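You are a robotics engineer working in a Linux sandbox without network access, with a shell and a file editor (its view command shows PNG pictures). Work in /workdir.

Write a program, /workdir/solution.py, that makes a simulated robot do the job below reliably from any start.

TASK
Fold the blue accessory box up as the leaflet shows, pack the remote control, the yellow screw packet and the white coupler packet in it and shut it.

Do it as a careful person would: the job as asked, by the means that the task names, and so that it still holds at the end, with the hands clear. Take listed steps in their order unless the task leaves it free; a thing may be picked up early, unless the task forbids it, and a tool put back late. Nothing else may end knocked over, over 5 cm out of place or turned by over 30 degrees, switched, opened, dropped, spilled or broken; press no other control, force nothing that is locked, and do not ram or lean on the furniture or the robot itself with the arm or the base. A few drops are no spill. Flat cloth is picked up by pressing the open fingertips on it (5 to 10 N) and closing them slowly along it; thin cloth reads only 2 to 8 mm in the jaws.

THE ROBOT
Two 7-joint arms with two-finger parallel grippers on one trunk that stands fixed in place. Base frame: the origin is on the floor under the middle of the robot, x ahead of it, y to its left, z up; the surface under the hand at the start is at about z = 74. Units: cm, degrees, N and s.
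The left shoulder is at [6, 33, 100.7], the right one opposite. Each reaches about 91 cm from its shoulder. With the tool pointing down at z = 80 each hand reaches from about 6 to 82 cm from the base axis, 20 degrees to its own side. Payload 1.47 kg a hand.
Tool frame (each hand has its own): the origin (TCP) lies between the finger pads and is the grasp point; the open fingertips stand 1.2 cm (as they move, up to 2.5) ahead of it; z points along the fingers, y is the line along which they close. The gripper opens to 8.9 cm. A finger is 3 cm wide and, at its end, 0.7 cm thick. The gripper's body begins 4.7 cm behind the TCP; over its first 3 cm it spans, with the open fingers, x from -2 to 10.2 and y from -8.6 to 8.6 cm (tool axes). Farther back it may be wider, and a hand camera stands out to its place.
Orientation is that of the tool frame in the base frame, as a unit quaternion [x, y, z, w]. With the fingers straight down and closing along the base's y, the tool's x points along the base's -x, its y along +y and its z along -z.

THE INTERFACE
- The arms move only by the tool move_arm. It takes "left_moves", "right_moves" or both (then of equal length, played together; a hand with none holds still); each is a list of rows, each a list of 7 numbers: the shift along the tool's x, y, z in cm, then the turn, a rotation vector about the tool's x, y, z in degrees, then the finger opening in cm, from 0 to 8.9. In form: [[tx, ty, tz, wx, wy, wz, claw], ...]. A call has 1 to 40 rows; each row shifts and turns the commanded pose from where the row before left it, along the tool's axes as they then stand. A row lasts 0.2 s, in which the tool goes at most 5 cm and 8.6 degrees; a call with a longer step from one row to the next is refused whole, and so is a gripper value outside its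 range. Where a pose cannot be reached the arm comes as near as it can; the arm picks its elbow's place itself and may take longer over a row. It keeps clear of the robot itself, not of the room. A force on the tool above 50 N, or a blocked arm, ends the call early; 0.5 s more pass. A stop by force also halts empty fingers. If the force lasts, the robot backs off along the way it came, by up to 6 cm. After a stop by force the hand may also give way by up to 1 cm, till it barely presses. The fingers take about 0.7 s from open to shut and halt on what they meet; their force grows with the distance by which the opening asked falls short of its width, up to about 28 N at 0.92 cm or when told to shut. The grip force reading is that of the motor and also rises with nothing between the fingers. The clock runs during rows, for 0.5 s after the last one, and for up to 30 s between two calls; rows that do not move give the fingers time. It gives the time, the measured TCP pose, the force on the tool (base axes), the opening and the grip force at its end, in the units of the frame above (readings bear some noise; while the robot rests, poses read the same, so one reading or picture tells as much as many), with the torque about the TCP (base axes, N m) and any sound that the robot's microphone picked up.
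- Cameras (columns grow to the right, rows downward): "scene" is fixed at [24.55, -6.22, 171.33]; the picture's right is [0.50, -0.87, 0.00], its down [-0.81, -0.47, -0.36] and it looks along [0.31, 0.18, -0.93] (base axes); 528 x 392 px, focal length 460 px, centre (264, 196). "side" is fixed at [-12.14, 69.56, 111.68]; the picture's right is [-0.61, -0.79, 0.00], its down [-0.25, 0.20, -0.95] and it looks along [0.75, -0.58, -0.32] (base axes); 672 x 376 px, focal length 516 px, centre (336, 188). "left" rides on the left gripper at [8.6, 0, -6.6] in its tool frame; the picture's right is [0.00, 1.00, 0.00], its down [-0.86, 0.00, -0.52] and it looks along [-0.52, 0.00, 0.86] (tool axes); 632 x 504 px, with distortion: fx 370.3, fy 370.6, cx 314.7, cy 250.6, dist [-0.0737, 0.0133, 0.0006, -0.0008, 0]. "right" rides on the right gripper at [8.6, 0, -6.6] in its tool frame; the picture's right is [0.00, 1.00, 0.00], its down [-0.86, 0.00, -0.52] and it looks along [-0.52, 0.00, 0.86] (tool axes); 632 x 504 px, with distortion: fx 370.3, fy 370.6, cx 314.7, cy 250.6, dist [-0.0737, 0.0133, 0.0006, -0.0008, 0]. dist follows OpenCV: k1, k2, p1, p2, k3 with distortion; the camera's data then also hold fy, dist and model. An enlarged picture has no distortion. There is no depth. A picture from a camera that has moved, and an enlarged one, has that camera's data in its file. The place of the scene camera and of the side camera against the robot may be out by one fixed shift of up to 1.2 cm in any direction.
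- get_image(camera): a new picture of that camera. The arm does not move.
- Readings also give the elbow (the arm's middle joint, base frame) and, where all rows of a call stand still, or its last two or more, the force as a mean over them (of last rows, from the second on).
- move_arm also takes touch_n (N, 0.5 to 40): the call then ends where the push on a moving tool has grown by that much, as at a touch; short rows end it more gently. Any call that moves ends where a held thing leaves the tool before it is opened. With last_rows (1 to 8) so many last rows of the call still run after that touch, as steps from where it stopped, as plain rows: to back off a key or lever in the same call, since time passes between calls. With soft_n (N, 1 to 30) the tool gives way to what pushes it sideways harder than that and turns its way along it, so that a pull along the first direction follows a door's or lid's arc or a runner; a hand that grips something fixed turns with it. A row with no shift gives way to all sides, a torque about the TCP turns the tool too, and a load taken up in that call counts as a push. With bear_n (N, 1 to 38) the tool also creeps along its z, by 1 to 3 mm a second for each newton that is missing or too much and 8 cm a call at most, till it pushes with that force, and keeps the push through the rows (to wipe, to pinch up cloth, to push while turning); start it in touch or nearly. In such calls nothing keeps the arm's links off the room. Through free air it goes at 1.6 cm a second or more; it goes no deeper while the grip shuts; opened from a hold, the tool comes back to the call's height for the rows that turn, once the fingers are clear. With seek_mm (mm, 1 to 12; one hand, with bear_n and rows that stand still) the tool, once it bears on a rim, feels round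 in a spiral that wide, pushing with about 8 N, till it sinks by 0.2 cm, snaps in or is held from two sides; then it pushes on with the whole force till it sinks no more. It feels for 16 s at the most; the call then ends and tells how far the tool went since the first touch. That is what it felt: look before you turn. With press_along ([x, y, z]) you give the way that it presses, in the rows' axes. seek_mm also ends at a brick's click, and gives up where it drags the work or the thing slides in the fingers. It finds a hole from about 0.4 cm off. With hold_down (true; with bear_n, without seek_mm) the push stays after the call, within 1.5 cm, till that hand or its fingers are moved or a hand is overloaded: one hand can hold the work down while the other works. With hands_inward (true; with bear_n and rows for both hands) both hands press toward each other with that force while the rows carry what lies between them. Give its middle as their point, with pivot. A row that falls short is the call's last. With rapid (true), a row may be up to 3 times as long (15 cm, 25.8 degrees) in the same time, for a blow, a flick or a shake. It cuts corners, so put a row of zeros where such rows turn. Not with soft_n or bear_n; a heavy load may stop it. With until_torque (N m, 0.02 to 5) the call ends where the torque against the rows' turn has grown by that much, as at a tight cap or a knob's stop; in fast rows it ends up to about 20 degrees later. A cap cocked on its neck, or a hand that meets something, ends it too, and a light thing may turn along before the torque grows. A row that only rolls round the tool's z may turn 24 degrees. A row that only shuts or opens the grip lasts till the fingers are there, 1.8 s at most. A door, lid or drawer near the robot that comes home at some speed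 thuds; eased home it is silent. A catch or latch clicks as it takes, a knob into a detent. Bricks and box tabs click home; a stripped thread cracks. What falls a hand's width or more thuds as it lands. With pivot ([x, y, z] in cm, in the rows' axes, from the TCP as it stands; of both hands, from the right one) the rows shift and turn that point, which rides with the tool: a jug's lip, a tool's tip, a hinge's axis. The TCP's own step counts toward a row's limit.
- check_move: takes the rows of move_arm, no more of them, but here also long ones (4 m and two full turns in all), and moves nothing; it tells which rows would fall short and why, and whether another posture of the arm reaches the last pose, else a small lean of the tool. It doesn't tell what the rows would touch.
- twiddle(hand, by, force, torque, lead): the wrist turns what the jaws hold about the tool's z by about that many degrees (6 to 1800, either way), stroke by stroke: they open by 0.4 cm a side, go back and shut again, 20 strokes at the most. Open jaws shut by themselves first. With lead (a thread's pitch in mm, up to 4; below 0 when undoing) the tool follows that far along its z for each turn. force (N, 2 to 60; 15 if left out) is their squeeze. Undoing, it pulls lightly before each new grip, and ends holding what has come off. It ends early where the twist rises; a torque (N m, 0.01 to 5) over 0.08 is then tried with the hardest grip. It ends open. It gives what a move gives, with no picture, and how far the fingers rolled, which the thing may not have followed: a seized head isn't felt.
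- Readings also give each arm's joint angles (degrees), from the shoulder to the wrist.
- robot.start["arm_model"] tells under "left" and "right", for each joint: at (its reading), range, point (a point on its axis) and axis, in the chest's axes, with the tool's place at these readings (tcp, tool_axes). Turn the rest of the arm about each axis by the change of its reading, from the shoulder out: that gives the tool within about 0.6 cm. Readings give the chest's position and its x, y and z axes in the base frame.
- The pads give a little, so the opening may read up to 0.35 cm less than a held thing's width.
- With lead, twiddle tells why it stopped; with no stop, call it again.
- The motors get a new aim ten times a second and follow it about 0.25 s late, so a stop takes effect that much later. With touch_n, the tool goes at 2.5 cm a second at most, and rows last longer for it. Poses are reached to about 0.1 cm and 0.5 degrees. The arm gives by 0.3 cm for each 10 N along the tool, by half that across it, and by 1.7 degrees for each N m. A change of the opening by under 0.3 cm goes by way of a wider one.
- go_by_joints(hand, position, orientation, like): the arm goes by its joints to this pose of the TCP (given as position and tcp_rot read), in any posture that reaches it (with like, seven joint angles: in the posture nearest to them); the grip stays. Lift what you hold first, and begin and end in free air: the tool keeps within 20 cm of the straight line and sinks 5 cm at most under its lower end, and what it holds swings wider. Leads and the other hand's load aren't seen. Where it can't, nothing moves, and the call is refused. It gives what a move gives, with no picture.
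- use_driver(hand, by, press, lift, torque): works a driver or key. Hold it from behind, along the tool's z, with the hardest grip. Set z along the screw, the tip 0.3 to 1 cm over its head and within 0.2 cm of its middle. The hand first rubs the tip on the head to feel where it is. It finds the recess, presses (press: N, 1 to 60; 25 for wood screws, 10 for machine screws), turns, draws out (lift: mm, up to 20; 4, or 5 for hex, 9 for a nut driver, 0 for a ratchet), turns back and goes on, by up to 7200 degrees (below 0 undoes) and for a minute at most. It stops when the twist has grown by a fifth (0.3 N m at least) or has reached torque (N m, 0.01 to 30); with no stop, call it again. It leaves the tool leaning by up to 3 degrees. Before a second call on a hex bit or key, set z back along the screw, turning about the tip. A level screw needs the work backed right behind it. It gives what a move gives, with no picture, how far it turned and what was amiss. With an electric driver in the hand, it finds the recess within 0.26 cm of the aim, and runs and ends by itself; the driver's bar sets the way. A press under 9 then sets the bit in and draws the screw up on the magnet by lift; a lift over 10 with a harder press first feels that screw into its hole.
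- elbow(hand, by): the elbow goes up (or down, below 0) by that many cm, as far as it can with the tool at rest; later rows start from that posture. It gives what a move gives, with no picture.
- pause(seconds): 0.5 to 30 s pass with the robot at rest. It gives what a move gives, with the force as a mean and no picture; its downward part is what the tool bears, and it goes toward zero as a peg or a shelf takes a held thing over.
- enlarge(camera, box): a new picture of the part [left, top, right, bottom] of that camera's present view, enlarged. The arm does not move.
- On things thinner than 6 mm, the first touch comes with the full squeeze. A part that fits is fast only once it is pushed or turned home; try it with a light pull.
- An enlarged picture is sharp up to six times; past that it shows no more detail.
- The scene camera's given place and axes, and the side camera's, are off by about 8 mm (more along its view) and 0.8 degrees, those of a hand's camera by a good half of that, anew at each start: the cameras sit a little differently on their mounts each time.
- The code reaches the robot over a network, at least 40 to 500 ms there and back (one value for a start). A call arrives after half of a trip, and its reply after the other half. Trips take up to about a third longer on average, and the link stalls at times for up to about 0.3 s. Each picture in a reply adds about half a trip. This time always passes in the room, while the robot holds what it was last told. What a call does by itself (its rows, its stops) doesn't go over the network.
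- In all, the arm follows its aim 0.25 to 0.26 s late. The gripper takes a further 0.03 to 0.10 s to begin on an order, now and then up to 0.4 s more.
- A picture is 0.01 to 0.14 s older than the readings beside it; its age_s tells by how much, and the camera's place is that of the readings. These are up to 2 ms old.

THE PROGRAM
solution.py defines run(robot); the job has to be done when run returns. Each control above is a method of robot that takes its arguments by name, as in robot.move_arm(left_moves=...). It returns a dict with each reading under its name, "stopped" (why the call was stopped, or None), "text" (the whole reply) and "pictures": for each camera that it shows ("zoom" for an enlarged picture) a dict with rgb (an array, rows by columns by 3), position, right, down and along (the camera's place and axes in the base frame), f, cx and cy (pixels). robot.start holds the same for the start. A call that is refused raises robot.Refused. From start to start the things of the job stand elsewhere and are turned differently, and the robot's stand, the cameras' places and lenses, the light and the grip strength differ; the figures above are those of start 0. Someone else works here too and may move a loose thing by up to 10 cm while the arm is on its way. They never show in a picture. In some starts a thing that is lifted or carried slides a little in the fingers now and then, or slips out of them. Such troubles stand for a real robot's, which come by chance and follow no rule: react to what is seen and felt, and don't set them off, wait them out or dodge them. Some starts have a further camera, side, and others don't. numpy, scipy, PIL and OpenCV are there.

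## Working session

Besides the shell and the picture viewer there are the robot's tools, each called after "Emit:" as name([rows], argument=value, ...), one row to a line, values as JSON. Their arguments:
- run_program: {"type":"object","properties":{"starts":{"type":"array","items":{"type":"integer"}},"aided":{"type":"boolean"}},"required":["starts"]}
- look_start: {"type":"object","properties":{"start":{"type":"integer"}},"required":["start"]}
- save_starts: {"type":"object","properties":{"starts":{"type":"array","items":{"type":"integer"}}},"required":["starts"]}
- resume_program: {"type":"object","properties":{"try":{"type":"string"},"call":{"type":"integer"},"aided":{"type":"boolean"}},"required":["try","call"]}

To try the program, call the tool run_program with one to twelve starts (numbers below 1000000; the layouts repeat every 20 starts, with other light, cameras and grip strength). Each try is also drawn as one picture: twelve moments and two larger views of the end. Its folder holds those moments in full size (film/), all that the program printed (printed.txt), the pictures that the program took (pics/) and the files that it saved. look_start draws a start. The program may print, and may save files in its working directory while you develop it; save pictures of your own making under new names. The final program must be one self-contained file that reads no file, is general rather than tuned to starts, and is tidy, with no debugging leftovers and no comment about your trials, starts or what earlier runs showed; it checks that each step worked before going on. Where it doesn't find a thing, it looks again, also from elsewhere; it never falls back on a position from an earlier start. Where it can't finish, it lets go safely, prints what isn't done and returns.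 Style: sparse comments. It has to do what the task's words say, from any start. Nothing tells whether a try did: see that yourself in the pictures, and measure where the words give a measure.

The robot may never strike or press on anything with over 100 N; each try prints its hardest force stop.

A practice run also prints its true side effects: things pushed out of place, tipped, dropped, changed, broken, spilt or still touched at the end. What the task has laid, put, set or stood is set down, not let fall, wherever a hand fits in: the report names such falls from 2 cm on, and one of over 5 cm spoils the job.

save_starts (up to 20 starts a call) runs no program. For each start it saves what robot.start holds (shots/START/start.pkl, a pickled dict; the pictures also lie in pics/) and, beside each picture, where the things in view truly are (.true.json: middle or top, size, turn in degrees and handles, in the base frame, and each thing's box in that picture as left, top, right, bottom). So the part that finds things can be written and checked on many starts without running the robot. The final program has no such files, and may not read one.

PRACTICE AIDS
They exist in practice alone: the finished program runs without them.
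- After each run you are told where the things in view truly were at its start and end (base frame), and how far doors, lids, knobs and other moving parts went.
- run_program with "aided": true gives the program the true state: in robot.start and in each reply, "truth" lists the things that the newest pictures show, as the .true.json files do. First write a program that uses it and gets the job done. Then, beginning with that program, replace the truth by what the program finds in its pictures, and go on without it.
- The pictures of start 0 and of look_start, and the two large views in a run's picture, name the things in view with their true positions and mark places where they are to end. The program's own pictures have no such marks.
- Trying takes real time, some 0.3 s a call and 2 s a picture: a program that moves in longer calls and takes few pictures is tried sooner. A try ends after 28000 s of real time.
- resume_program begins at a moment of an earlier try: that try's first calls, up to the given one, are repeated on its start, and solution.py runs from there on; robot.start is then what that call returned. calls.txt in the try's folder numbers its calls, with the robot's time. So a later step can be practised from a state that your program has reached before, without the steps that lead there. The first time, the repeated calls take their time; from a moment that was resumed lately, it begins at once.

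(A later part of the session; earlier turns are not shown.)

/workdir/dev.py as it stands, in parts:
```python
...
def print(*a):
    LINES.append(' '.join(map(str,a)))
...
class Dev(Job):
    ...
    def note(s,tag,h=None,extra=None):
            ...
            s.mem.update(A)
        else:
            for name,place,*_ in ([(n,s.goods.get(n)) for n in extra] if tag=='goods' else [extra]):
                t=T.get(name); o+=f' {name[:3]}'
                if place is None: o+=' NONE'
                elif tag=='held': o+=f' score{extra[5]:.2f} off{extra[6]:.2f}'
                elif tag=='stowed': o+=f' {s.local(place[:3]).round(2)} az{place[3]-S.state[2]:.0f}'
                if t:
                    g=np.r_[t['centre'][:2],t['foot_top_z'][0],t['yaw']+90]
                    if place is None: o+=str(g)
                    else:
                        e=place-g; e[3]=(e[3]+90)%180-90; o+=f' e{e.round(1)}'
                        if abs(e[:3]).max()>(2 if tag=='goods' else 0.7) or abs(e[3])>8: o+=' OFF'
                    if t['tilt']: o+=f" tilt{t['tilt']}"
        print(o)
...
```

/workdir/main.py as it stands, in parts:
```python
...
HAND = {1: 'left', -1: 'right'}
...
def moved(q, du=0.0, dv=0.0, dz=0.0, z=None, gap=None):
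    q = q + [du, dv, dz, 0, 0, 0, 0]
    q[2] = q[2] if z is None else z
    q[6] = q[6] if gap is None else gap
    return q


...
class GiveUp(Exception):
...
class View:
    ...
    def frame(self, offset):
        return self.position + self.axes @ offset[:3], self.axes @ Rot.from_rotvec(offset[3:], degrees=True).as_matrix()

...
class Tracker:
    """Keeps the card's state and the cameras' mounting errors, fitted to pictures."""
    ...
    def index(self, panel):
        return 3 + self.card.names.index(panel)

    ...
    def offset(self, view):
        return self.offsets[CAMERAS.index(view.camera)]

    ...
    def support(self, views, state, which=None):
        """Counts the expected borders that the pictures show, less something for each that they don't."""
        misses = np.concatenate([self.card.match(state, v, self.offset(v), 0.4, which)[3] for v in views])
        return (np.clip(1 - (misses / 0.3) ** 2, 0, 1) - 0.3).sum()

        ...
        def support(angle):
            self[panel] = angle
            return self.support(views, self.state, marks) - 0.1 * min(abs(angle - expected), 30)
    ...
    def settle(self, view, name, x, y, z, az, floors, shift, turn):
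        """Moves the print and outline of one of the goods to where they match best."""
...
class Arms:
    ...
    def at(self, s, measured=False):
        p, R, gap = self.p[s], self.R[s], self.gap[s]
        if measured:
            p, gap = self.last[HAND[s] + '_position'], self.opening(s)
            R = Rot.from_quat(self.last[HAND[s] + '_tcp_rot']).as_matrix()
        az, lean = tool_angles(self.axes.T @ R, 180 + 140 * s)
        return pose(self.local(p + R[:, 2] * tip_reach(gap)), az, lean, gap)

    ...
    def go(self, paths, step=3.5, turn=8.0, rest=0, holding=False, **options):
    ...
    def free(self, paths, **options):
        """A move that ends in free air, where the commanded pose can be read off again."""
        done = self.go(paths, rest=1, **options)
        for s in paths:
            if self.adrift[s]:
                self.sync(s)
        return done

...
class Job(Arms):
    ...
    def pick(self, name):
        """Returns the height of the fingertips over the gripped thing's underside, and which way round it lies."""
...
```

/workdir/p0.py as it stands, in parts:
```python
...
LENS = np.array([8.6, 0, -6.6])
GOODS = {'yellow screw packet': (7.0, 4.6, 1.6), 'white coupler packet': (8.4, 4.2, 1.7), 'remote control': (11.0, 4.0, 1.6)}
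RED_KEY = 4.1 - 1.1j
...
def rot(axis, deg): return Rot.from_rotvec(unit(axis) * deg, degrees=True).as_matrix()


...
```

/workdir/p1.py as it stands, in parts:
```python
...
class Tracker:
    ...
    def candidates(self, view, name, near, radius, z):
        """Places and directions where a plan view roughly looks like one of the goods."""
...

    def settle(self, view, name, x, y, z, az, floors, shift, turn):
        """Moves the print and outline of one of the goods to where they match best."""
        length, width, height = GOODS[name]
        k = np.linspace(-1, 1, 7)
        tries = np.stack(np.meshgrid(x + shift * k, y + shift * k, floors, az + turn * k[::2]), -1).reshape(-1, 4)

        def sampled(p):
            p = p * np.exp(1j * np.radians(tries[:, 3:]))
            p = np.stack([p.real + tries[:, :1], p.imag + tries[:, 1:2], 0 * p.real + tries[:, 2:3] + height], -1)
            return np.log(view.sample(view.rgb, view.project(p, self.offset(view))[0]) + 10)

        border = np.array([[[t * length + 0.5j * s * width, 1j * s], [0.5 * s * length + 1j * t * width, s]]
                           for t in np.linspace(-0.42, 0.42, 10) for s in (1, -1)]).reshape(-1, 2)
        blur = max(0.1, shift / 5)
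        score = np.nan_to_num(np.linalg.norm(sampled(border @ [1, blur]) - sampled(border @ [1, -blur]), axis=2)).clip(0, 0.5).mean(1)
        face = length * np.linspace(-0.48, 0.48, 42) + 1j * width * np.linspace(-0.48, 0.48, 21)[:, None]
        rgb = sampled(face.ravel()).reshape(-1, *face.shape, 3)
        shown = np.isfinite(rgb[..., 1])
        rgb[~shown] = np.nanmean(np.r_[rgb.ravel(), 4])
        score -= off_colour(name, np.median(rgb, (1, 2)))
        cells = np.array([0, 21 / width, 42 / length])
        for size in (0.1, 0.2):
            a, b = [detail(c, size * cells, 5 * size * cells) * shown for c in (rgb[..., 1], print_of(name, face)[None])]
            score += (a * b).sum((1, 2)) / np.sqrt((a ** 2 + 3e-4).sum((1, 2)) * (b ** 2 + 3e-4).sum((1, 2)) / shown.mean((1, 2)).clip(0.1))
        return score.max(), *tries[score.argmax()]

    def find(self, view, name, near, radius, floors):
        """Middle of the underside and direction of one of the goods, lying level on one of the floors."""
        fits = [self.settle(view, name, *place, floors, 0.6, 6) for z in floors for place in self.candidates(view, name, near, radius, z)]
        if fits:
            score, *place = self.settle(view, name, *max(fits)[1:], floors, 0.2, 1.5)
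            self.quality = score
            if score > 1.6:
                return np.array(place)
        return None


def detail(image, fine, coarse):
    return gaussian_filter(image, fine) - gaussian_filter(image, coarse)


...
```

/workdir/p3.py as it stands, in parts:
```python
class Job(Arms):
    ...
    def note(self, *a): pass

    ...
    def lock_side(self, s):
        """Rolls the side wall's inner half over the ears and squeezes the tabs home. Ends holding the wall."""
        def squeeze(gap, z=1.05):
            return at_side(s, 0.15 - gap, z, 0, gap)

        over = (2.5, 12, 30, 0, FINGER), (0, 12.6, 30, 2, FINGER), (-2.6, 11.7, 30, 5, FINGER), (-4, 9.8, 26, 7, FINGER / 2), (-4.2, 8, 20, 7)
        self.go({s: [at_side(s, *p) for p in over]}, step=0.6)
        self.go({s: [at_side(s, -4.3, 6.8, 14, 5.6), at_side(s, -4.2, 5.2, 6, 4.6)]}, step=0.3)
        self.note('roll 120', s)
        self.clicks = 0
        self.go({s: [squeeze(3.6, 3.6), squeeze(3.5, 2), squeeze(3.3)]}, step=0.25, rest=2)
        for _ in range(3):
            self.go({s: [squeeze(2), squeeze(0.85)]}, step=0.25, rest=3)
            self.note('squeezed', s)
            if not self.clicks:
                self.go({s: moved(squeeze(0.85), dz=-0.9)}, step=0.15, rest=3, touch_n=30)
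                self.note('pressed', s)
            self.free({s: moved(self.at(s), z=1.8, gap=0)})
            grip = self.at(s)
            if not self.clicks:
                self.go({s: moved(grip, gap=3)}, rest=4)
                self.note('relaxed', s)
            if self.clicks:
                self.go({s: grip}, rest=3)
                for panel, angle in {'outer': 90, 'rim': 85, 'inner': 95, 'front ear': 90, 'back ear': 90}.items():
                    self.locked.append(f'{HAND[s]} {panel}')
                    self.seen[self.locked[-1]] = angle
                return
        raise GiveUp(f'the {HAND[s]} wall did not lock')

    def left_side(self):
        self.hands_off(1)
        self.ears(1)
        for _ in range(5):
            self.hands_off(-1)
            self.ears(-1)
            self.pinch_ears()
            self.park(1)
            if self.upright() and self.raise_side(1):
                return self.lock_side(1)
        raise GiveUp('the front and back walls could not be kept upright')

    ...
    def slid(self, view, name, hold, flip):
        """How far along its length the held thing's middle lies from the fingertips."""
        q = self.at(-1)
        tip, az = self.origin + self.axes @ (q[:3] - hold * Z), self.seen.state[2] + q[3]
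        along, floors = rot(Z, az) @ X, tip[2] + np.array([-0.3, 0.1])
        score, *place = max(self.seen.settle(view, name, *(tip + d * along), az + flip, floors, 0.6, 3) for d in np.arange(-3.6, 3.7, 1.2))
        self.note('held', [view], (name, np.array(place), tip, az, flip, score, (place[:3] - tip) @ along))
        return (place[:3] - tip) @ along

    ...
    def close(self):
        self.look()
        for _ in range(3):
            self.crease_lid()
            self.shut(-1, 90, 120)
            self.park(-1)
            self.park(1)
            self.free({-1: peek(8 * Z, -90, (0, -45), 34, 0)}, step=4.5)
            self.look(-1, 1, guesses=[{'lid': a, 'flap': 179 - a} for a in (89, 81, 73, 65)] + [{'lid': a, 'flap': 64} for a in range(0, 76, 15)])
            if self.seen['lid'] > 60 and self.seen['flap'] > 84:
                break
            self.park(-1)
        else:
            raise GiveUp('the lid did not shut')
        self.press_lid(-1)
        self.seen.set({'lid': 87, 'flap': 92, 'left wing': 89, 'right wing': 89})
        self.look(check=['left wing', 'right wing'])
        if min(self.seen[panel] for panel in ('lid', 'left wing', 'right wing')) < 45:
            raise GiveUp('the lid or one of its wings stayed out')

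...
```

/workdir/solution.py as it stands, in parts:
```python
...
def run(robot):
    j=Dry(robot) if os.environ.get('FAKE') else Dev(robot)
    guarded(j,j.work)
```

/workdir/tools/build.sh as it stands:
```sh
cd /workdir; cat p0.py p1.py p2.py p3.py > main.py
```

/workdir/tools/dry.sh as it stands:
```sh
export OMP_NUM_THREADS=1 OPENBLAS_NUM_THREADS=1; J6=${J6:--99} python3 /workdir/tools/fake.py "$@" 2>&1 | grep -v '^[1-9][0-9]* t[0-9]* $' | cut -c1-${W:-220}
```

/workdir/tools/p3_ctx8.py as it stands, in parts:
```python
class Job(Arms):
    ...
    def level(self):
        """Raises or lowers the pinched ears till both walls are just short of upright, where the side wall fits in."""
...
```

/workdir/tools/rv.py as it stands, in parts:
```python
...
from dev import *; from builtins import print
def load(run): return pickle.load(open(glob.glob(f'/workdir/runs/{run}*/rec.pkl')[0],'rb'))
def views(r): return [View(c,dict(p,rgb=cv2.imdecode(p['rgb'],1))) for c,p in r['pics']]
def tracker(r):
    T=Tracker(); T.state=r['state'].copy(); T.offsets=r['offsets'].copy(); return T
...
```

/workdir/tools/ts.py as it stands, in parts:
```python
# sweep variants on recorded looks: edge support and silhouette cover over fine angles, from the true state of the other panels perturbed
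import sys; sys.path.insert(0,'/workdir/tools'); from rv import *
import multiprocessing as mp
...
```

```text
truly, parts that move: blue accessory box back wall turns from 90 (shut) to 0 (open) degrees: -0 at the start, -0.1 to 136.7 on the way, 91 at the end; blue accessory box left outer wall turns from 90 (shut) to 0 (open) degrees: 0 at the start, -1.4 to 90.3 on the way, 89.7 at the end; blue accessory box left back ear turns from 90 (shut) to 0 (open) degrees: 0 at the start, -0.2 to 151.6 on the way, 89.6 at the end; blue accessory box right inner wall turns from 90 (shut) to 0 (open) degrees: 0 at the start, 0 to 108 on the way, 98.1 at the end; blue accessory box front wall turns from 90 (shut) to 0 (open) degrees: 0 at the start, -25.2 to 135.2 on the way, 87 at the end; blue accessory box left wall top turns from 90 (shut) to 0 (open) degrees: 0 at the start, 0 to 98.9 on the way, 82.5 at the end; blue accessory box left front ear turns from 90 (shut) to 0 (open) degrees: -0 at the start, -1.2 to 167.6 on the way, 89.6 at the end; blue accessory box right wall top turns from 90 (shut) to 0 (open) degrees: 0 at the start, 0 to 99.3 on the way, 81.3 at the end
[343] look: [41.5 15.4 -1.6] sh[0.6] e[ 0.03 -0.1   0.36] llw=89.0/90 rlw=78.3/nan
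t 823.8 real 1722

start 59: the program ran to its end; ended at 837 s after 357 calls; force stops 0; side effects: none; picture: runs/054_start59/film.png
truly, at the start (base frame, cm): blue accessory box middle [44.0, 15.1, 74.1], turned -77.0 degrees; remote control middle [69.3, -9.9, 75.8], turned -95.0 degrees; blue accessory box inside top [44.3, 15.2, 74.3], turned -77.0 degrees; yellow screw packet middle [68.6, -17.2, 75.8], turned -95.0 degrees; white coupler packet middle [67.9, -24.7, 75.8], turned -95.0 degrees; blue accessory box front wall middle [34.4, 12.9, 74.1], turned to 0.0 degrees (shut 90.0, open 0.0); blue accessory box back wall middle [53.5, 17.4, 74.1], turned to -0.0 degrees (shut 90.0, open 0.0); blue accessory box left outer wall middle [40.8, 28.3, 74.1], turned to 0.0 degrees (shut 90.0, open 0.0); blue accessory box right inner wall middle [48.9, -5.7, 74.1], turned to 0.0 degrees (shut 90.0, open 0.0); blue accessory box left front ear middle [31.7, 24.8, 74.1], turned to -0.0 degrees (shut 90.0, open 0.0); blue accessory box left back ear middle [50.5, 29.3, 74.1], turned to 0.0 degrees (shut 90.0, open 0.0); blue accessory box left wall top middle [39.9, 32.1, 74.1], turned to 0.0 degrees (shut 90.0, open 0.0); blue accessory box right wall top middle [48.0, -1.9, 74.1], turned to 0.0 degrees (shut 90.0, open 0.0); blue accessory box right outer wall middle [47.1, 2.0, 74.1], turned to 0.0 degrees (shut 90.0, open 0.0); blue accessory box right front ear middle [37.4, 0.9, 74.1], turned to -0.0 degrees (shut 90.0, open 0.0); blue accessory box right back ear middle [56.2, 5.4, 74.1], turned to 0.0 degrees (shut 90.0, open 0.0)
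truly, at the end (base frame, cm): blue accessory box middle [41.6, 14.9, 74.1], turned -91.0 degrees; remote control middle [41.9, 14.9, 75.1], turned -92.0 degrees; blue accessory box inside top [42.0, 14.9, 74.3], turned -91.0 degrees; yellow screw packet middle [41.8, 19.9, 75.1], turned -94.0 degrees; white coupler packet middle [41.4, 10.0, 75.1], turned -92.0 degrees; blue accessory box left wall top middle [41.9, 24.4, 81.5], turned to 82.8 degrees (shut 90.0, open 0.0); red t-shirt middle [47.0, -47.0, 77.3]; blue accessory box left lid wing middle [41.8, 23.6, 78.8], turned to 89.2 degrees (shut 90.0, open 0.0); blue accessory box left outer wall middle [41.9, 24.7, 77.8], turned to 89.7 degrees (shut 90.0, open 0.0); blue accessory box left front ear middle [38.4, 24.5, 77.7], turned to 89.6 degrees (shut 90.0, open 0.0); blue accessory box left inner wall middle [41.8, 24.0, 77.9], turned to 96.6 degrees (shut 90.0, open 0.0); blue accessory box left back ear middle [45.2, 24.3, 77.6], turned to 89.6 degrees (shut 90.0, open 0.0); grey washing basket middle [48.0, -47.6, 76.0], turned -90.0 degrees; blue accessory box lid middle [41.6, 14.9, 81.5], turned to 88.1 degrees (shut 90.0, open 0.0); blue accessory box tuck flap middle [35.7, 15.1, 78.3], turned to 91.5 degrees (shut 90.0, open 0.0); blue accessory box front wall middle [35.4, 15.1, 77.8], turned to 88.6 degrees (shut 90.0, open 0.0)
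truly, parts that move: blue accessory box front wall turns from 90 (shut) to 0 (open) degrees: 0 at the start, -25 to 135.4 on the way, 88.6 at the end; blue accessory box back wall turns from 90 (shut) to 0 (open) degrees: -0 at the start, -0.1 to 136.6 on the way, 91 at the end; blue accessory box left outer wall turns from 90 (shut) to 0 (open) degrees: 0 at the start, -1.3 to 90.3 on the way, 89.7 at the end; blue accessory box right inner wall turns from 90 (shut) to 0 (open) degrees: 0 at the start, 0 to 109.7 on the way, 98.7 at the end; blue accessory box left front ear turns from 90 (shut) to 0 (open) degrees: -0 at the start, -1.4 to 167.6 on the way, 89.6 at the end; blue accessory box left back ear turns from 90 (shut) to 0 (open) degrees: 0 at the start, -0.2 to 152.6 on the way, 89.6 at the end; blue accessory box left wall top turns from 90 (shut) to 0 (open) degrees: 0 at the start, 0 to 99.1 on the way, 82.8 at the end; blue accessory box right wall top turns from 90 (shut) to 0 (open) degrees: 0 at the start, 0 to 99.3 on the way, 80.6 at the end
[357] look: [41.6 15.  -1.3] sh[0.8] e[-0.    0.07 -0.27] llw=89.0/89 rlw=78.0/nan
t 837.1 real 1748
```

```bash
cd /workdir
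for r in 41 43 33; do echo "== $r"; grep -E 'squeezed|pressed|relaxed|click|lwt=|rwt=' runs/054_start$r/dbg.txt | grep -v -E 'lid pressed|look|side 60' | cut -c1-130; done
echo; grep -h -E 'OFF|GIVEUP|force|NONE|short' runs/054_*/dbg.txt | cut -c1-170 | head -20
echo; for d in runs/054_*; do echo -n "${d: -2}: "; grep -E 'look:.* l=.* tf=' $d/dbg.txt | tail -1 | sed 's/.*sh\[/sh[/' | cut -c1-90; done
```

```text
== 41
[171] roll 120: l[-2.4  7.9  5.4] F[0. 0. 3.] g4.71 0N lwt=86 liw=34 low=89 lbe=90
[174] squeezed: l[-2.3  9.6  1.5] F[1. 1. 1.] g0.93 6N liw=109 lwt=71
[175] pressed: l[-2.1  9.5  1.1] F[-10.   5.  25.] g0.97 14N liw=101 lwt=79
[177] relaxed: l[-2.2  9.5  1.9] F[-0. -0.  0.] g2.96 0N 
[178] squeezed: l[-2.1  9.4  1.4] F[-1.  1.  3.] g0.95 11N 
   >> 179 heard: click, click
[179] pressed: l[-2.   9.4  1.1] F[-6.  5. 19.] g0.95 11N 
[198] roll 120: r[-2.3 -8.   5.4] F[ 0. -1.  1.] g4.54 3N rwt=90 riw=30 row=90 rbe=90
[202] squeezed: r[-2.3 -9.5  1.5] F[-1.  1.  3.] g1.16 7N riw=109 rwt=69
[203] pressed: r[-2.2 -9.4  1.2] F[-3. -3. 13.] g1.16 7N  box[ 0. -0.  1.]
[205] relaxed: r[-2.3 -9.6  1.9] F[ 0.  0. -0.] g2.94 0N riw=105 rwt=74
[206] squeezed: r[-2.2 -9.5  1.5] F[-0. -2.  0.] g0.96 2N 
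   >> 207 heard: click, click
[207] pressed: r[-2.1 -9.4  1.1] F[-2. -5.  7.] g0.96 3N riw=100 rwt=80 box[0.  0.1 1. ]
== 43
[172] roll 120: l[-2.3  8.   5.3] F[ 0. -1.  2.] g4.61 1N lwt=100 liw=21 low=90 lbe=90 box[-0.1  0.2  0.6]
[175] squeezed: l[-2.3  9.6  1.4] F[ 0. -1.  4.] g0.91 8N liw=109 lwt=71 fw=87 bw=89
   >> 176 heard: click, click stopped in row 9 (left hand): the held thing left the tool
[177] pressed: l[-2.2  9.5  0.9] F[-9.  6. 29.] g0.93 15N liw=86 lwt=94
[196] roll 120: r[-2.4 -8.   5.6] F[-0.  0.  3.] g4.57 3N rwt=98 riw=20 row=89 rbe=90
   >> 199 heard: click, click stopped in row 9 (right hand): the held thing left the tool
[201] squeezed: r[-2.4 -9.6  1.2] F[ 0. -4. -0.] g0.94 14N riw=97 rwt=83
== 33
[175] roll 120: l[-2.4  7.9  5.5] F[ 0. -1.  3.] g4.67 0N lwt=100 liw=18 low=90 lbe=90
[177] squeezed: l[-2.3  9.4  1.6] F[ 1. -1.  7.] g1.18 7N liw=108 lwt=69 fw=88 bw=88
[178] pressed: l[-2.3  9.4  1.1] F[-2.  2.  8.] g1.12 7N 
[180] relaxed: l[-2.2  9.3  1.7] F[0. 0. 0.] g2.93 0N liw=102 lwt=78
[181] squeezed: l[-2.4  9.5  1.4] F[ 0.  0. -1.] g0.96 2N 
   >> 182 heard: click, click
[182] pressed: l[-2.3  9.4  1. ] F[-9.  5. 26.] g0.96 3N liw=91 lwt=90
[201] roll 120: r[-2.3 -7.9  5.4] F[ 1. -2.  2.] g4.73 2N rwt=98 riw=20 row=89 rbe=89
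[203] squeezed: r[-2.3 -9.5  1.6] F[-1. -1.  4.] g1.19 8N riw=108 rwt=69 box[ 0.1 -0.   0.6]
[204] pressed: r[-2.2 -9.5  1.2] F[-2. -5. 12.] g1.12 8N  box[ 0.1 -0.   0.6]
[206] relaxed: r[-2.2 -9.4  1.9] F[ 0. -0. -0.] g2.97 0N riw=102 rwt=78
[207] squeezed: r[-2.3 -9.6  1.5] F[-0. -2.  0.] g0.96 4N 
   >> 208 heard: click, click
[208] pressed: r[-2.2 -9.5  1. ] F[-4. -6. 11.] g0.93 4N rwt=80

   >> 176 heard: click, click stopped in row 7 (left hand): the force on the tool changed by as much as was asked; the commanded pose now lies on the row's line
[224] held: yel score1.16 off-1.00 e[-0.8  0.2 -0.5 -0.5] OFF
[228] held: yel score1.43 off0.20 e[-0.   0.2 -0.9  1.5] OFF
[255] found: rem e[ 0.  -0.5 -1.  -0.5] OFF
[259] held: rem score1.85 off0.00 e[ 0.  -0.4 -0.8 -0.5] OFF
[249] found: rem e[ 0.  -0.2 -1.   0.5] OFF
[253] held: rem score1.74 off-0.20 e[ 0.  -0.3 -0.9 -1.5] OFF
[243] stowed: whi NONE[48.3 -6.1 74.   4. ] tilt9
[234] found: whi e[-0.4 -0.2 -1.  -0.5] OFF
[238] held: whi score1.62 off0.60 e[ 0.  -0.2 -0.9 -1.5] OFF
[242] held: whi score1.71 off0.20 e[-0.  -0.1 -0.8  0.4] OFF tilt1
[252] found: rem e[-0.3 -0.2 -1.  -0.5] OFF
[256] held: rem score1.67 off-0.00 e[-0.3 -0.2 -0.9  0.5] OFF
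   >> 153 stopped in row 9 (right hand): the force on the tool passed its limit at 50 N (the readings are from after the stop)
[217] found: yel e[-0.2 -0.4 -1.   0.5] OFF
[221] held: yel score1.54 off0.00 e[-0.2 -0.4 -0.9 -0.5] OFF
[235] found: whi e[-0.  -0.4 -1.  -0.5] OFF
   >> 178 heard: click, click stopped in row 7 (left hand): the force on the tool changed by as much as was asked; the commanded pose now lies on the row's line
[248] found: rem e[-0.3  0.1 -1.   0.5] OFF
[252] held: rem score1.66 off0.00 e[-0.3  0.2 -0.9  1.5] OFF

24: sh[0.6 0.9 0.4] e[0.11 0.13 0.66] l=86.0/86 tf=107.0/93!
33: sh[0.7 0.6 0.2] e[0.08 0.07 0.49] l=84.6/85 tf=99.0/94
41: sh[0.7 0.7 0. ] e[-0.12 -0.04 -0.31] l=86.5/87 tf=91.0/92
42: sh[0.7 1.  0.2] e[ 0.14  0.26 -0.08] l=84.9/86 tf=115.2/93!
43: sh[0.5 0.9 0.1] e[0.08 0.17 0.53] l=83.5/84 tf=99.2/96
45: sh[0.5 0.9 0.1] e[0.16 0.16 0.79] l=83.0/83 tf=105.0/96
46: sh[0.7 0.9 0.6] e[-0.02  0.03  0.12] l=85.4/85 tf=110.0/94!
47: sh[0.6 1.  0.6] e[-0.05 -0.04  0.05] l=85.7/86 tf=116.8/94!
49: sh[0.6 1.  0.2] e[-0.04  0.21 -0.29] l=88.5/89 tf=90.1/91 lwt=85.0/92
51: sh[0.8 0.7 0. ] e[-0.05 -0.02  0.19] l=86.9/86 tf=98.5/93 lwt=85.0/92
57: sh[0.6 1.  0.1] e[ 0.12 -0.01  0.25] l=87.6/88 tf=106.3/91!
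59: sh[0.6 1.  0.1] e[ 0.06  0.17 -0.31] l=88.1/88 tf=107.8/92!
```

```bash
cd /workdir; grep -l -E 'found.*OFF' runs/054_*/dbg.txt runs/052_*/dbg.txt; cat > /tmp/t3.py <<'E'
import sys; sys.path.insert(0,'/workdir/tools')
from rv import *
from multiprocessing import Pool
def one(run):
    out=[]
    for r in pickle.load(open(run+'/rec.pkl','rb')):
        if r['tag']=='found' and r['extra'][1] is not None and r['extra'][0] in r['truth']:
            name,place=r['extra']; t=r['truth'][name]; T=tracker(r); v=views(r)[-1]
            z0=t['foot_top_z'][0]; eye=v.frame(T.offset(v))[0]; sc=[]
            for dz in (-1.5,-1,-0.5,0,0.5,1):
                h=GOODS[name][2]; k=(z0+dz+h-eye[2])/(place[2]+h-eye[2]); xy=eye[:2]+(place[:2]-eye[:2])*k
                sc.append(T.settle(v,name,*xy,z0+dz,place[3],[z0+dz],0.2,1.5)[0])
            out.append(f"{run[-2:]} {r['n']} {name[:3]} ez {place[2]-z0:.0f} best {(-1.5,-1,-0.5,0,0.5,1)[np.argmax(sc)]} {np.round(sc,2)} off {T.offsets[2].round(1)}")
    return out
for o in Pool(2).map(one,sorted(glob.glob('/workdir/runs/054*'))):
    print('\n'.join(x[:x.index(' off')] if i else x for i,x in enumerate(o)))
E
OMP_NUM_THREADS=1 python /tmp/t3.py
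```

```text
runs/054_start41/dbg.txt
runs/054_start43/dbg.txt
runs/054_start47/dbg.txt
runs/054_start49/dbg.txt
runs/054_start51/dbg.txt
runs/052_start20/dbg.txt
runs/052_start21/dbg.txt
runs/052_start28/dbg.txt
24 215 yel ez 0 best -0.5 [1.69 1.93 2.22 2.22 1.9  1.68] off [ 0.3  0.5  1.1  0.   0.  -0.2]
24 233 whi ez 0 best 0 [1.9  2.11 2.23 2.33 1.98 1.64]
24 251 rem ez 0 best -0.5 [1.79 2.06 2.24 2.17 1.83 1.43]
33 220 yel ez 0 best 0 [1.71 1.91 2.11 2.22 2.02 1.63] off [ 0.3  0.6 -0.4  0.1  0.4  0.2]
33 238 whi ez 0 best 0 [1.92 2.08 2.26 2.31 2.12 1.69]
33 256 rem ez 0 best -0.5 [1.76 2.03 2.15 2.1  1.78 1.38]
41 219 yel ez 0 best 0 [1.77 2.03 2.21 2.29 2.12 1.72] off [ 0.1 -0.2 -0.9  0.3 -0.3 -0.3]
41 237 whi ez 0 best 0 [1.96 2.14 2.3  2.34 2.13 1.71]
41 255 rem ez -1 best -0.5 [1.85 2.13 2.22 2.11 1.92 1.56]
42 215 yel ez 0 best 0 [1.79 2.   2.26 2.28 2.04 1.68] off [ 0.2 -0.2 -0.8  0.4 -0.1 -0.4]
42 233 whi ez 0 best -0.5 [2.01 2.18 2.33 2.32 2.08 1.66]
42 251 rem ez 0 best -0.5 [1.85 2.1  2.25 2.12 1.87 1.58]
43 213 yel ez 0 best 0 [1.78 2.07 2.3  2.34 2.06 1.77] off [ 0.1  0.3 -0.3 -0.1 -0.3 -0.2]
43 231 whi ez 0 best 0 [1.93 2.14 2.28 2.35 2.05 1.72]
43 249 rem ez -1 best -0.5 [1.87 2.11 2.21 2.11 1.91 1.54]
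45 218 yel ez 0 best -0.5 [1.71 1.94 2.2  2.19 2.   1.64] off [ 0.   0.3 -0.7  0.2  0.1 -0.6]
45 236 whi ez 0 best 0 [1.97 2.15 2.32 2.35 2.16 1.71]
45 248 whi ez 0 best 0 [1.96 2.05 2.25 2.32 2.13 1.98]
45 266 rem ez 0 best -0.5 [1.84 2.05 2.24 2.2  1.91 1.59]
46 271 yel ez 0 best 0 [1.71 2.   2.2  2.27 1.93 1.66] off [-0.1  0.4  1.2  0.4 -0.1 -0.4]
46 289 whi ez 0 best 0 [1.9  2.12 2.27 2.31 1.97 1.66]
46 307 rem ez 0 best -0.5 [1.8  2.06 2.24 2.16 1.74 1.35]
47 216 yel ez 0 best 0 [1.58 1.95 2.14 2.19 1.72 1.46] off [ 0.1  0.1  0.8  0.5 -0.5  0.3]
47 234 whi ez -1 best 0 [1.9  2.05 2.26 2.3  1.93 1.58]
47 252 rem ez -1 best -0.5 [1.87 2.05 2.2  2.1  1.72 1.37]
49 217 yel ez -1 best 0 [1.74 2.03 2.2  2.29 1.97 1.69] off [ 0.5 -0.1  0.3  0.2 -0.5  0.4]
49 235 whi ez -1 best 0 [1.98 2.17 2.31 2.35 1.97 1.67]
49 253 rem ez 0 best -0.5 [1.99 2.11 2.27 2.19 1.78 1.45]
51 212 yel ez 0 best -0.5 [1.7  1.95 2.22 2.22 1.97 1.7 ] off [ 0.3 -0.2 -0.  -0.1 -0.2 -0.2]
51 230 whi ez 0 best 0 [1.89 2.08 2.26 2.33 2.04 1.71]
51 248 rem ez -1 best -0.5 [1.8  2.09 2.24 2.11 1.81 1.48]
57 210 yel ez 0 best -0.5 [1.78 2.03 2.27 2.27 1.99 1.65] off [ 0.1  0.2 -0.3  0.4  0.   0.2]
57 228 whi ez 0 best 0 [1.98 2.13 2.28 2.36 2.1  1.63]
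57 246 rem ez 0 best -0.5 [1.89 2.07 2.27 2.25 1.94 1.48]
59 219 yel ez 0 best 0 [1.71 1.96 2.21 2.23 2.05 1.7 ] off [ 0.2  0.5  0.9  0.3  0.2 -0.3]
59 237 whi ez 0 best 0 [1.92 2.14 2.27 2.35 2.1  1.68]
59 241 whi ez 0 best 0 [1.94 2.13 2.25 2.36 2.1  1.8 ]
59 243 whi ez 0 best 0 [1.89 2.07 2.25 2.32 2.04 1.66]
59 261 rem ez 0 best -0.5 [1.75 2.01 2.21 2.13 1.73 1.4 ]
```

```bash
cd /workdir; grep -n 'GOODS\[' p0.py p1.py p3.py | cut -c1-120; python - <<'E'
s=open('p0.py').read()
s=s.replace("GOODS = {'yellow screw packet': (7.0, 4.6, 1.6), 'white coupler packet': (8.4, 4.2, 1.7), 'remote control': (11.0, 4.0, 1.6)}",
"GOODS = {'yellow screw packet': (7.0, 4.6, 1.4), 'white coupler packet': (8.4, 4.2, 1.5), 'remote control': (11.0, 4.0, 1.2)}")
open('p0.py','w').write(s)
s=open('p1.py').read()
s=s.replace("def settle(self, view, name, x, y, z, az, floors, shift, turn):","def settle(self, view, name, x, y, z, az, shift, turn):")
s=s.replace("np.meshgrid(x + shift * k, y + shift * k, floors, az + turn * k[::2])","np.meshgrid(x + shift * k, y + shift * k, z, az + turn * k[::2])")
a=s.index("        fits = [self.settle(view, name, *place, floors"); b=s.index("\n\ndef detail")
s=s[:a]+'''        best = (1.6,)
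        for z in floors:
            fits = [self.settle(view, name, *place, 0.6, 6) for place in self.candidates(view, name, near, radius, z)]
            if fits:
                best = max(best, self.settle(view, name, *max(fits)[1:], 0.2, 1.5))
        self.quality = best[0]
        return np.array(best[1:]) if best[1:] else None
'''+s[b:]
open('p1.py','w').write(s)
s=open('p3.py').read()
a=s.index("        along, floors = rot(Z, az) @ X"); b=s.index("        self.note('held'")
s=s[:a]+'''        along = rot(Z, az) @ X
        starts = [tip + d * along + dz * Z for d in np.arange(-3.6, 3.7, 1.2) for dz in (-0.2, 0.2)]
        score, *place = max(self.seen.settle(view, name, *p, az + flip, 0.6, 3) for p in starts)
'''+s[b:]
s=s.replace("if self.seen['lid'] > 60 and self.seen['flap'] > 84:","if self.seen['lid'] > 60 and self.seen['lid'] + self.seen['flap'] > 160:")
open('p3.py','w').write(s)
E
sh tools/build.sh
cat > /tmp/t4.py <<'E'
import sys; sys.path.insert(0,'/workdir/tools')
from rv import *
from multiprocessing import Pool
def one(run):
    out=[]
    for r in pickle.load(open(run+'/rec.pkl','rb')):
        T=tracker(r)
        def err(name,place,tag,q):
            t=r['truth'].get(name)
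            if not t: return
            g=np.r_[t['centre'][:2],t['foot_top_z'][0],t['yaw']+90]
            e=np.full(4,np.nan) if place is None else place-g; e[3]=(e[3]+90)%180-90
            out.append((tag,run[-11:],r['n'],name[:3],e,q,g,t['tilt']))
        if r['tag']=='found' and r['extra'][1] is not None:
            name,place=r['extra']; v=views(r)[-1]
            err(name,T.find(v,name,place,13,sorted({place[2],75,74})[::-1]),'found',T.quality)
        if r['tag']=='goods' and '054' in run:
            v=views(r)[-1]
            for name in r['extra']: err(name,T.find(v,name,(62,-6),36,[75]),'goods',T.quality)
        if r['tag']=='held' and '054' in run:
            name,place,tip,az,flip=r['extra'][:5]; v=views(r)[-1]; along=rot(Z,az)@X
            sc,*p=max(T.settle(v,name,*(tip+d*along+dz*Z),az+flip,0.6,3) for d in np.arange(-3.6,3.7,1.2) for dz in(-.2,.2))
            err(name,np.array(p),'held',sc)
    return out
O=[x for o in Pool(2).map(one,sorted(glob.glob('/workdir/runs/054*')+glob.glob('/workdir/runs/052*'))) for x in o]
for tag in('found','goods','held'):
    o=[x for x in O if x[0]==tag]; E=np.array([x[4] for x in o]); q=[x[5] for x in o]
    print(tag,len(o),'mean',np.nanmean(E,0),'max',np.nanmax(abs(E),0),'q',np.percentile(q,[0,10,50]))
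    for x in o:
        if not abs(x[4][:3]).max()<(1.2 if tag=='goods' else 0.6): print('  ',x[1:])
E
OMP_NUM_THREADS=1 python /tmp/t4.py
```

```text
p1.py:226:        length, width, height = GOODS[name]
p1.py:252:        length, width, height = GOODS[name]
p1.py:298:    length, width, _ = GOODS[name]
p3.py:464:        centre, width = self.local(self.goods[name][:3]), GOODS[name][1]
p3.py:494:        width = GOODS[name][1]
p3.py:539:        width, held = GOODS[name][1], self.pick(name)
p3.py:559:        width, q = GOODS[name][1], self.at(-1)multiprocessing.pool.RemoteTraceback: 
"""
Traceback (most recent call last):
  File "/tmp/t4.py", line 21, in one
    name,place,tip,az,flip=r['extra'][:5]; v=views(r)[-1]; along=rot(Z,az)@X
                                             ~~~~~~~~^^^^
IndexError: list index out of range
"""

The above exception was the direct cause of the following exception:

Traceback (most recent call last):
  File "/tmp/t4.py", line 25, in <module>
    O=[x for o in Pool(2).map(one,sorted(glob.glob('/workdir/runs/054*')+glob.glob('/workdir/runs/052*'))) for x in o]
                  ~~~~~~~~~~~^^^^^^^^^^^^^^^^^^^^^^^^^^^^^^^^^^^^^^^^^^^^^^^^^^^^^^^^^^^^^^^^^^^^^^^^^^^^^
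IndexError: list index out of range
```

```bash
cd /workdir; python - <<'E'
s=open('/tmp/t4.py').read()
s=s.replace("    for r in pickle.load(open(run+'/rec.pkl','rb')):\n","    R=pickle.load(open(run+'/rec.pkl','rb'))\n    for i,r in enumerate(R):\n")
s=s.replace("r['extra'][:5]; v=views(r)[-1]","r['extra'][:5]; v=views(r if r['pics'] else R[i-1])[0]")
open('/tmp/t4.py','w').write(s)
E
OMP_NUM_THREADS=1 python /tmp/t4.py
```

```text
found 77 mean [-0.01 -0.    0.    0.16] max [0.33 0.3  0.   1.5 ] q [2.14 2.21 2.28]
goods 73 mean [0.1  0.11 0.01 0.08] max [0.4 0.3 1.  1.5] q [2.03 2.06 2.23]
held 74 mean [-0.07 -0.   -0.14  0.18] max [0.65 0.57 0.8  1.67] q [1.15 1.47 1.78]
   ('054_start41', 259, 'rem', array([ 0.  , -0.4 , -0.69,  1.5 ]), np.float32(1.5040778), array([ 71.6,  -8.6,  75. , -82. ]), 0)
   ('054_start43', 253, 'rem', array([ 0.03, -0.5 , -0.8 , -1.5 ]), np.float32(1.504585), array([ 68.5,  -3.5,  75. , 269. ]), 0)
   ('054_start47', 238, 'whi', array([ 0.  , -0.17, -0.8 ,  0.5 ]), np.float32(1.5358361), array([ 61.2, -13.7,  75. ,   0. ]), 0)
   ('054_start47', 242, 'whi', array([-0.65, -0.06, -0.68, -1.6 ]), np.float32(1.7446469), array([42.4, 24.4, 84. ,  1. ]), 1)
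   ('054_start47', 256, 'rem', array([-0.33, -0.17, -0.8 , -1.5 ]), np.float32(1.5179819), array([61.2,  2.3, 75. ,  0. ]), 0)
   ('054_start49', 221, 'yel', array([-0.17, -0.57, -0.8 ,  1.5 ]), np.float32(1.4661279), array([ 72.3, -20.3,  75. ,  82. ]), 0)
   ('054_start51', 252, 'rem', array([-0.27,  0.23, -0.8 , -0.5 ]), np.float32(1.480785), array([66. , -8.3, 75. ,  0. ]), 0)
```

```bash
cd /workdir; awk -F'[][]' '$2>=236 && $2<=250 || /^   >> 2[34]/' runs/054_start59/dbg.txt | cut -c1-150; echo; awk -F'[][]' '$2>=146 && $2<=160 || /^   >> 1[45]/' runs/054_start49/dbg.txt | cut -c1-150; echo; grep -E 'drag|ears pinched|eased|rolled|side 60|look.*bw' runs/054_start46/dbg.txt | cut -c1-170 | sed -n 2,24p
```

```text
[237] found: whi e[ 0.1  0.   0.  -0.5]
[241] found: whi e[ 0.1  0.   0.  -0.5]
[243] found: whi e[ 0.1  0.1  0.  -0.5]
[246] gripped: r[ 22.5 -36.1   2.1] F[ 0. -0.  0.] g4.16 24N 
[247] held: whi score1.95 off0.01 e[ 0.1  0.1 -0.3  0.5]

[147] look: [45.  14.  -1.2] sh[0.5 0.7 0.7] e[ 0.02  0.19 -0.18] rfe=92.0/92 rbe=85.5/84
[151] ears pinched: r[ 0.4 -9.6  2.5] F[-0. -0.  0.] g0.32 21N rbe=90 bw=67
[152] drag: l[-6.1  2.8  3.2] F[3. 2. 3.] g0.33 21N r[ 0.3 -9.6  1.7] F[-5. -1. 24.] g0.32 21N fw=92 bw=75 box[-0.1 -0.1  1.2]
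   >> 153 stopped in row 9 (right hand): the force on the tool passed its limit at 50 N (the readings are from after the stop)
[153] drag: l[-6.2  2.8  3.2] F[3. 1. 3.] g0.26 20N r[ 0.2 -9.6  0.3] F[-4.  0. 28.] g0.32 21N fw=91 bw=90 box[-0.1 -0.1  1.2]
[156] eased: l[-6.1  2.8  3.3] F[-3.  2.  6.] g0.32 21N r[ 0.4 -9.6  0.9] F[ 2. -2. -0.] g0.32 22N fw=90 bw=89

[86] look: [42.9 15.9 -0.4] sh[1.] e[0.04 0.02 0.64] fw=76.4/nan bw=61.1/nan
[121] look: [42.9 15.7 -0.2] sh[0.9] e[ 0.02 -0.03 -0.21] fw=76.6/nan bw=68.2/nan
[152] ears pinched: r[ 0.7 -9.5  2.7] F[ 0. -1.  0.] g0.31 19N rbe=91 bw=68
[153] drag: l[-6.2  2.9  3.4] F[ 4. -1.  0.] g0.35 20N r[ 0.6 -9.4  1.5] F[-5. -1. 23.] g0.31 20N fw=92 bw=79
[154] drag: l[-6.2  2.8  3.4] F[ 3. -1.  0.] g0.32 19N r[ 0.5 -9.7  0.3] F[-5. -3. 32.] g0.31 19N fw=91 bw=91
[161] eased: l[-6.4  2.9  3.4] F[-1.  0.  5.] g0.32 19N r[ 0.2 -9.7  0.7] F[ 2. -0. -3.] g0.31 18N fw=89 bw=89 box[-0.2 -0.1 -0.9]
[166] look: [42.7 15.6 -0.6] sh[0.4 0.7 0.8] e[ 0.07 -0.09  0.38] fw=88.2/89 bw=90.0/89
[170] rolled: l[-2.4 22.7  3.6] F[-0.  1.  0.] g0.00 r[ 0.4 -9.7  0.9] F[1. 0. 0.] g0.28 19N row=13 rfe=86 bw=86 fw=77 box[ 0.2 -0.1 -2.4]
[171] side 60: l[-2.4 16.7 10.3] F[-1.  0. -1.] g0.00 r[ 0.3 -9.5  0.8] F[ 0. -1.  0.] g0.35 19N liw=6 row=1 lwt=7 low=58 box[ 0.1  0.3 -2.4]
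[174] look: [42.8 15.7 -2.8] sh[0.6 0.6 0.7] e[-0.01 -0.18  0.23] bw=85.9/86 low=58.9/58
[183] look: [42.7 15.8 -2.1] sh[0.9] e[-0.01 -0.03 -0.1 ] fw=76.9/nan bw=74.2/nan
[205] ears pinched: r[ 0.5 -9.4  2.4] F[ 1. -1. -0.] g0.31 19N rfe=91 rbe=91 bw=68
[206] drag: l[-6.2  3.   3.3] F[ 4. -0.  1.] g0.32 19N r[ 0.3 -9.4  1.2] F[-3. -1. 23.] g0.31 20N fw=92 bw=80 box[-0.1  0.   0.8]
[207] drag: l[-6.1  3.   3.3] F[ 4. -1.  1.] g0.32 19N r[ 0.3 -9.5  0.3] F[-3.  0. 32.] g0.31 19N bw=88 box[-0.1  0.   0.8]
[214] eased: l[-6.3  3.   3.3] F[-2. -1.  5.] g0.33 19N r[-0.1 -9.7  0.7] F[2. 0. 1.] g0.33 19N fw=89 bw=86 box[-0.2 -0.2 -1.2]
[219] look: [42.1 15.5 -1.6] sh[0.4 0.7 0.8] e[ 0.03 -0.12  0.44] fw=89.2/89 bw=86.0/86 rfe=94.7/90
[223] rolled: l[-2.4 22.7  3.8] F[0. 0. 0.] g0.02 r[ 0.1 -9.7  0.8] F[-0. -0.  1.] g0.30 20N row=13
[224] side 60: l[-2.4 16.7 10.4] F[ 0.  1. -0.] g0.02 r[ 0.2 -9.5  0.6] F[-0. -1. -0.] g0.33 20N liw=4 row=1 lwt=4 low=59
[227] look: [42.  15.3 -1. ] sh[0.6 0.6 0.8] e[ 0.01 -0.17 -0.  ] bw=85.7/86 low=56.7/58 rfe=95.5/90
[249] rolled: l[-2.3 10.   1.4] F[0. 0. 2.] g0.90 22N r[ -2.3 -22.7   3.7] F[ 0. -0. -0.] g0.01 
[250] side 60: l[-2.1  9.8  1.4] F[-0.  1.  6.] g0.90 21N r[ -2.3 -16.6  10.4] F[-0. -1. -0.] g0.01 riw=6 rwt=7 row=56
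[253] look: [42.1 24.5  0.3] sh[0.7 0.7 0. ] e[-0.03 -0.    0.32] bw=84.9/nan row=58.4/56
[268] look: [42.1 24.4  0.3] sh[0.9] e[-0.03 -0.08  0.28] bw=86.1/nan
```

```bash
cd /workdir; cat tools/log.py | head -20; python tools/log.py 054_start33 181 184 | cut -c1-260; python tools/log.py 054_start33 207 210 | cut -c1-260;  python tools/log.py 054_start59 238 240 | cut -c1-260
```

```text
# log.py RUNDIR from to : calls with pose, force and (if logged) truth changes
import pickle,sys,numpy as np
np.set_printoptions(precision=1,suppress=True,linewidth=220)
L=pickle.load(open(f'/workdir/runs/{sys.argv[1]}/log.pkl','rb')); mem={}
for e in L[1:]:
    k,kw,o,n=e[:4]; T=e[4] if len(e)>4 else {}
    ch={a:b for a,b in T.items() if np.abs(np.array(b)-mem.get(a,0)).max()>(0.9 if np.ndim(b)==0 else 0.15)}; mem.update(ch)
    if int(sys.argv[2])<=n<=int(sys.argv[3]):
        hs=[h for h in('left','right') if h+'_moves' in kw or kw.get('hand')==h]
        print(n,'t%.0f'%o['t'],k[:4],'bear%s'%kw['bear_n'] if 'bear_n' in kw else '',*[f"{h[0]}{'*%d'%len(kw.get(h+'_moves',[])) if h in hs else ''}{np.array(o[h+'_position'])} F{np.array(o[h+'_ft_force']).round()} g{o[h+'_finger_gap']:.1f}" for h in('left','right') if h in hs or len(sys.argv)>4],(o['stopped'] or '')[:60],*[f'{a}={np.round(b,1) if np.ndim(b) else round(b)}' for a,b in ch.items()])
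181 t419 move  l*9[39.2 23.6 77.8] F[-0.  0.  0.] g1.0  lwt=79
182 t421 move  l*9[39.4 23.5 77.4] F[-9.  5. 26.] g1.0  liw=91 lwt=90
183 t422 move  l*2[39.1 23.8 78.2] F[ 2.  1. -6.] g0.9  blu=[42.1 14.4 74.8  2.   2. ]
184 t424 move  l*4[39.2 23.8 78.3] F[ 2.  0. -6.] g0.9  blu=[42.2 14.4 74.8  1.   2. ]
207 t476 move  r*9[39.7  4.5 77.9] F[ 0. -3. -1.] g1.0  blu=[42.5 14.1 74.2  0.   0. ] riw=101 rwt=80
208 t478 move  r*9[39.8  4.6 77.5] F[-3. -6. 11.] g0.9  rwt=80
209 t480 move  r*2[39.8  4.4 78. ] F[ 0. -1. -7.] g0.9  blu=[42.7 13.9 74.4  0.   1. ]
210 t481 move  r*4[39.9  4.4 78. ] F[ 2. -2. -6.] g0.9  blu=[42.7 13.8 74.4  0.   2. ]
238 t556 move  r*2[ 67.  -24.7  84.9] F[0. 0. 1.] g6.2 
239 t560 move  r*15[ 67.3 -24.3  79.1] F[-1. -0.  2.] g6.2 stopped in row 15 (right hand): the force on the tool change whi=[ 65.3 -19.3  75.8   2.    0. ]
240 t562 move  r*6[ 67.6 -24.7  85.5] F[ 0.  0. -0.] g8.9 
```

```bash
cd /workdir; echo "single clicks:"; grep -h 'heard' runs/05[124]_*/dbg.txt | sed 's/.*heard: //; s/ stopped.*//' | sort | uniq -c
python - <<'E'
s=open('p3.py').read()
a=s.index("            self.free({s: moved(self.at(s), z=1.8, gap=0)})\n            grip = self.at(s)"); b=s.index("    def left_side")
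s=s[:a]+'''            if not self.clicks:
                self.free({s: moved(self.at(s), z=1.8, gap=0)})
                self.go({s: moved(self.at(s), gap=3)}, rest=4)
                self.note('relaxed', s)
            if self.clicks:
                break
        else:
            raise GiveUp(f'the {HAND[s]} wall did not lock')
        # The palm presses the rim level.
        self.free({s: squeeze(0.85)}, step=0.25)
        self.go({s: moved(squeeze(0.85), dz=-1.5)}, step=0.15, rest=3, touch_n=28)
        self.note('levelled', s)
        self.free({s: moved(squeeze(0.85), z=1.8, gap=1.5)}, step=0.3)
        self.go({s: moved(self.at(s), gap=0)}, rest=3)
        self.note('regripped', s)
        for panel in ('outer', 'rim', 'inner', 'front ear', 'back ear'):
            self.locked.append(f'{HAND[s]} {panel}')
            self.seen[self.locked[-1]] = 90

'''+s[b:]
open('p3.py','w').write(s)
E
sh tools/build.sh; sh tools/dry.sh all 2>&1 | cut -c1-200 | tail
```

```text
single clicks:
     66 click, click
      5 thud
0 t703 
8 t711 front_wall:671 0.9 wrist/wrist
12 t706 front_wall:671 1.0 wrist/wrist
15 t719 front_wall:671 1.1 wrist/wrist
```

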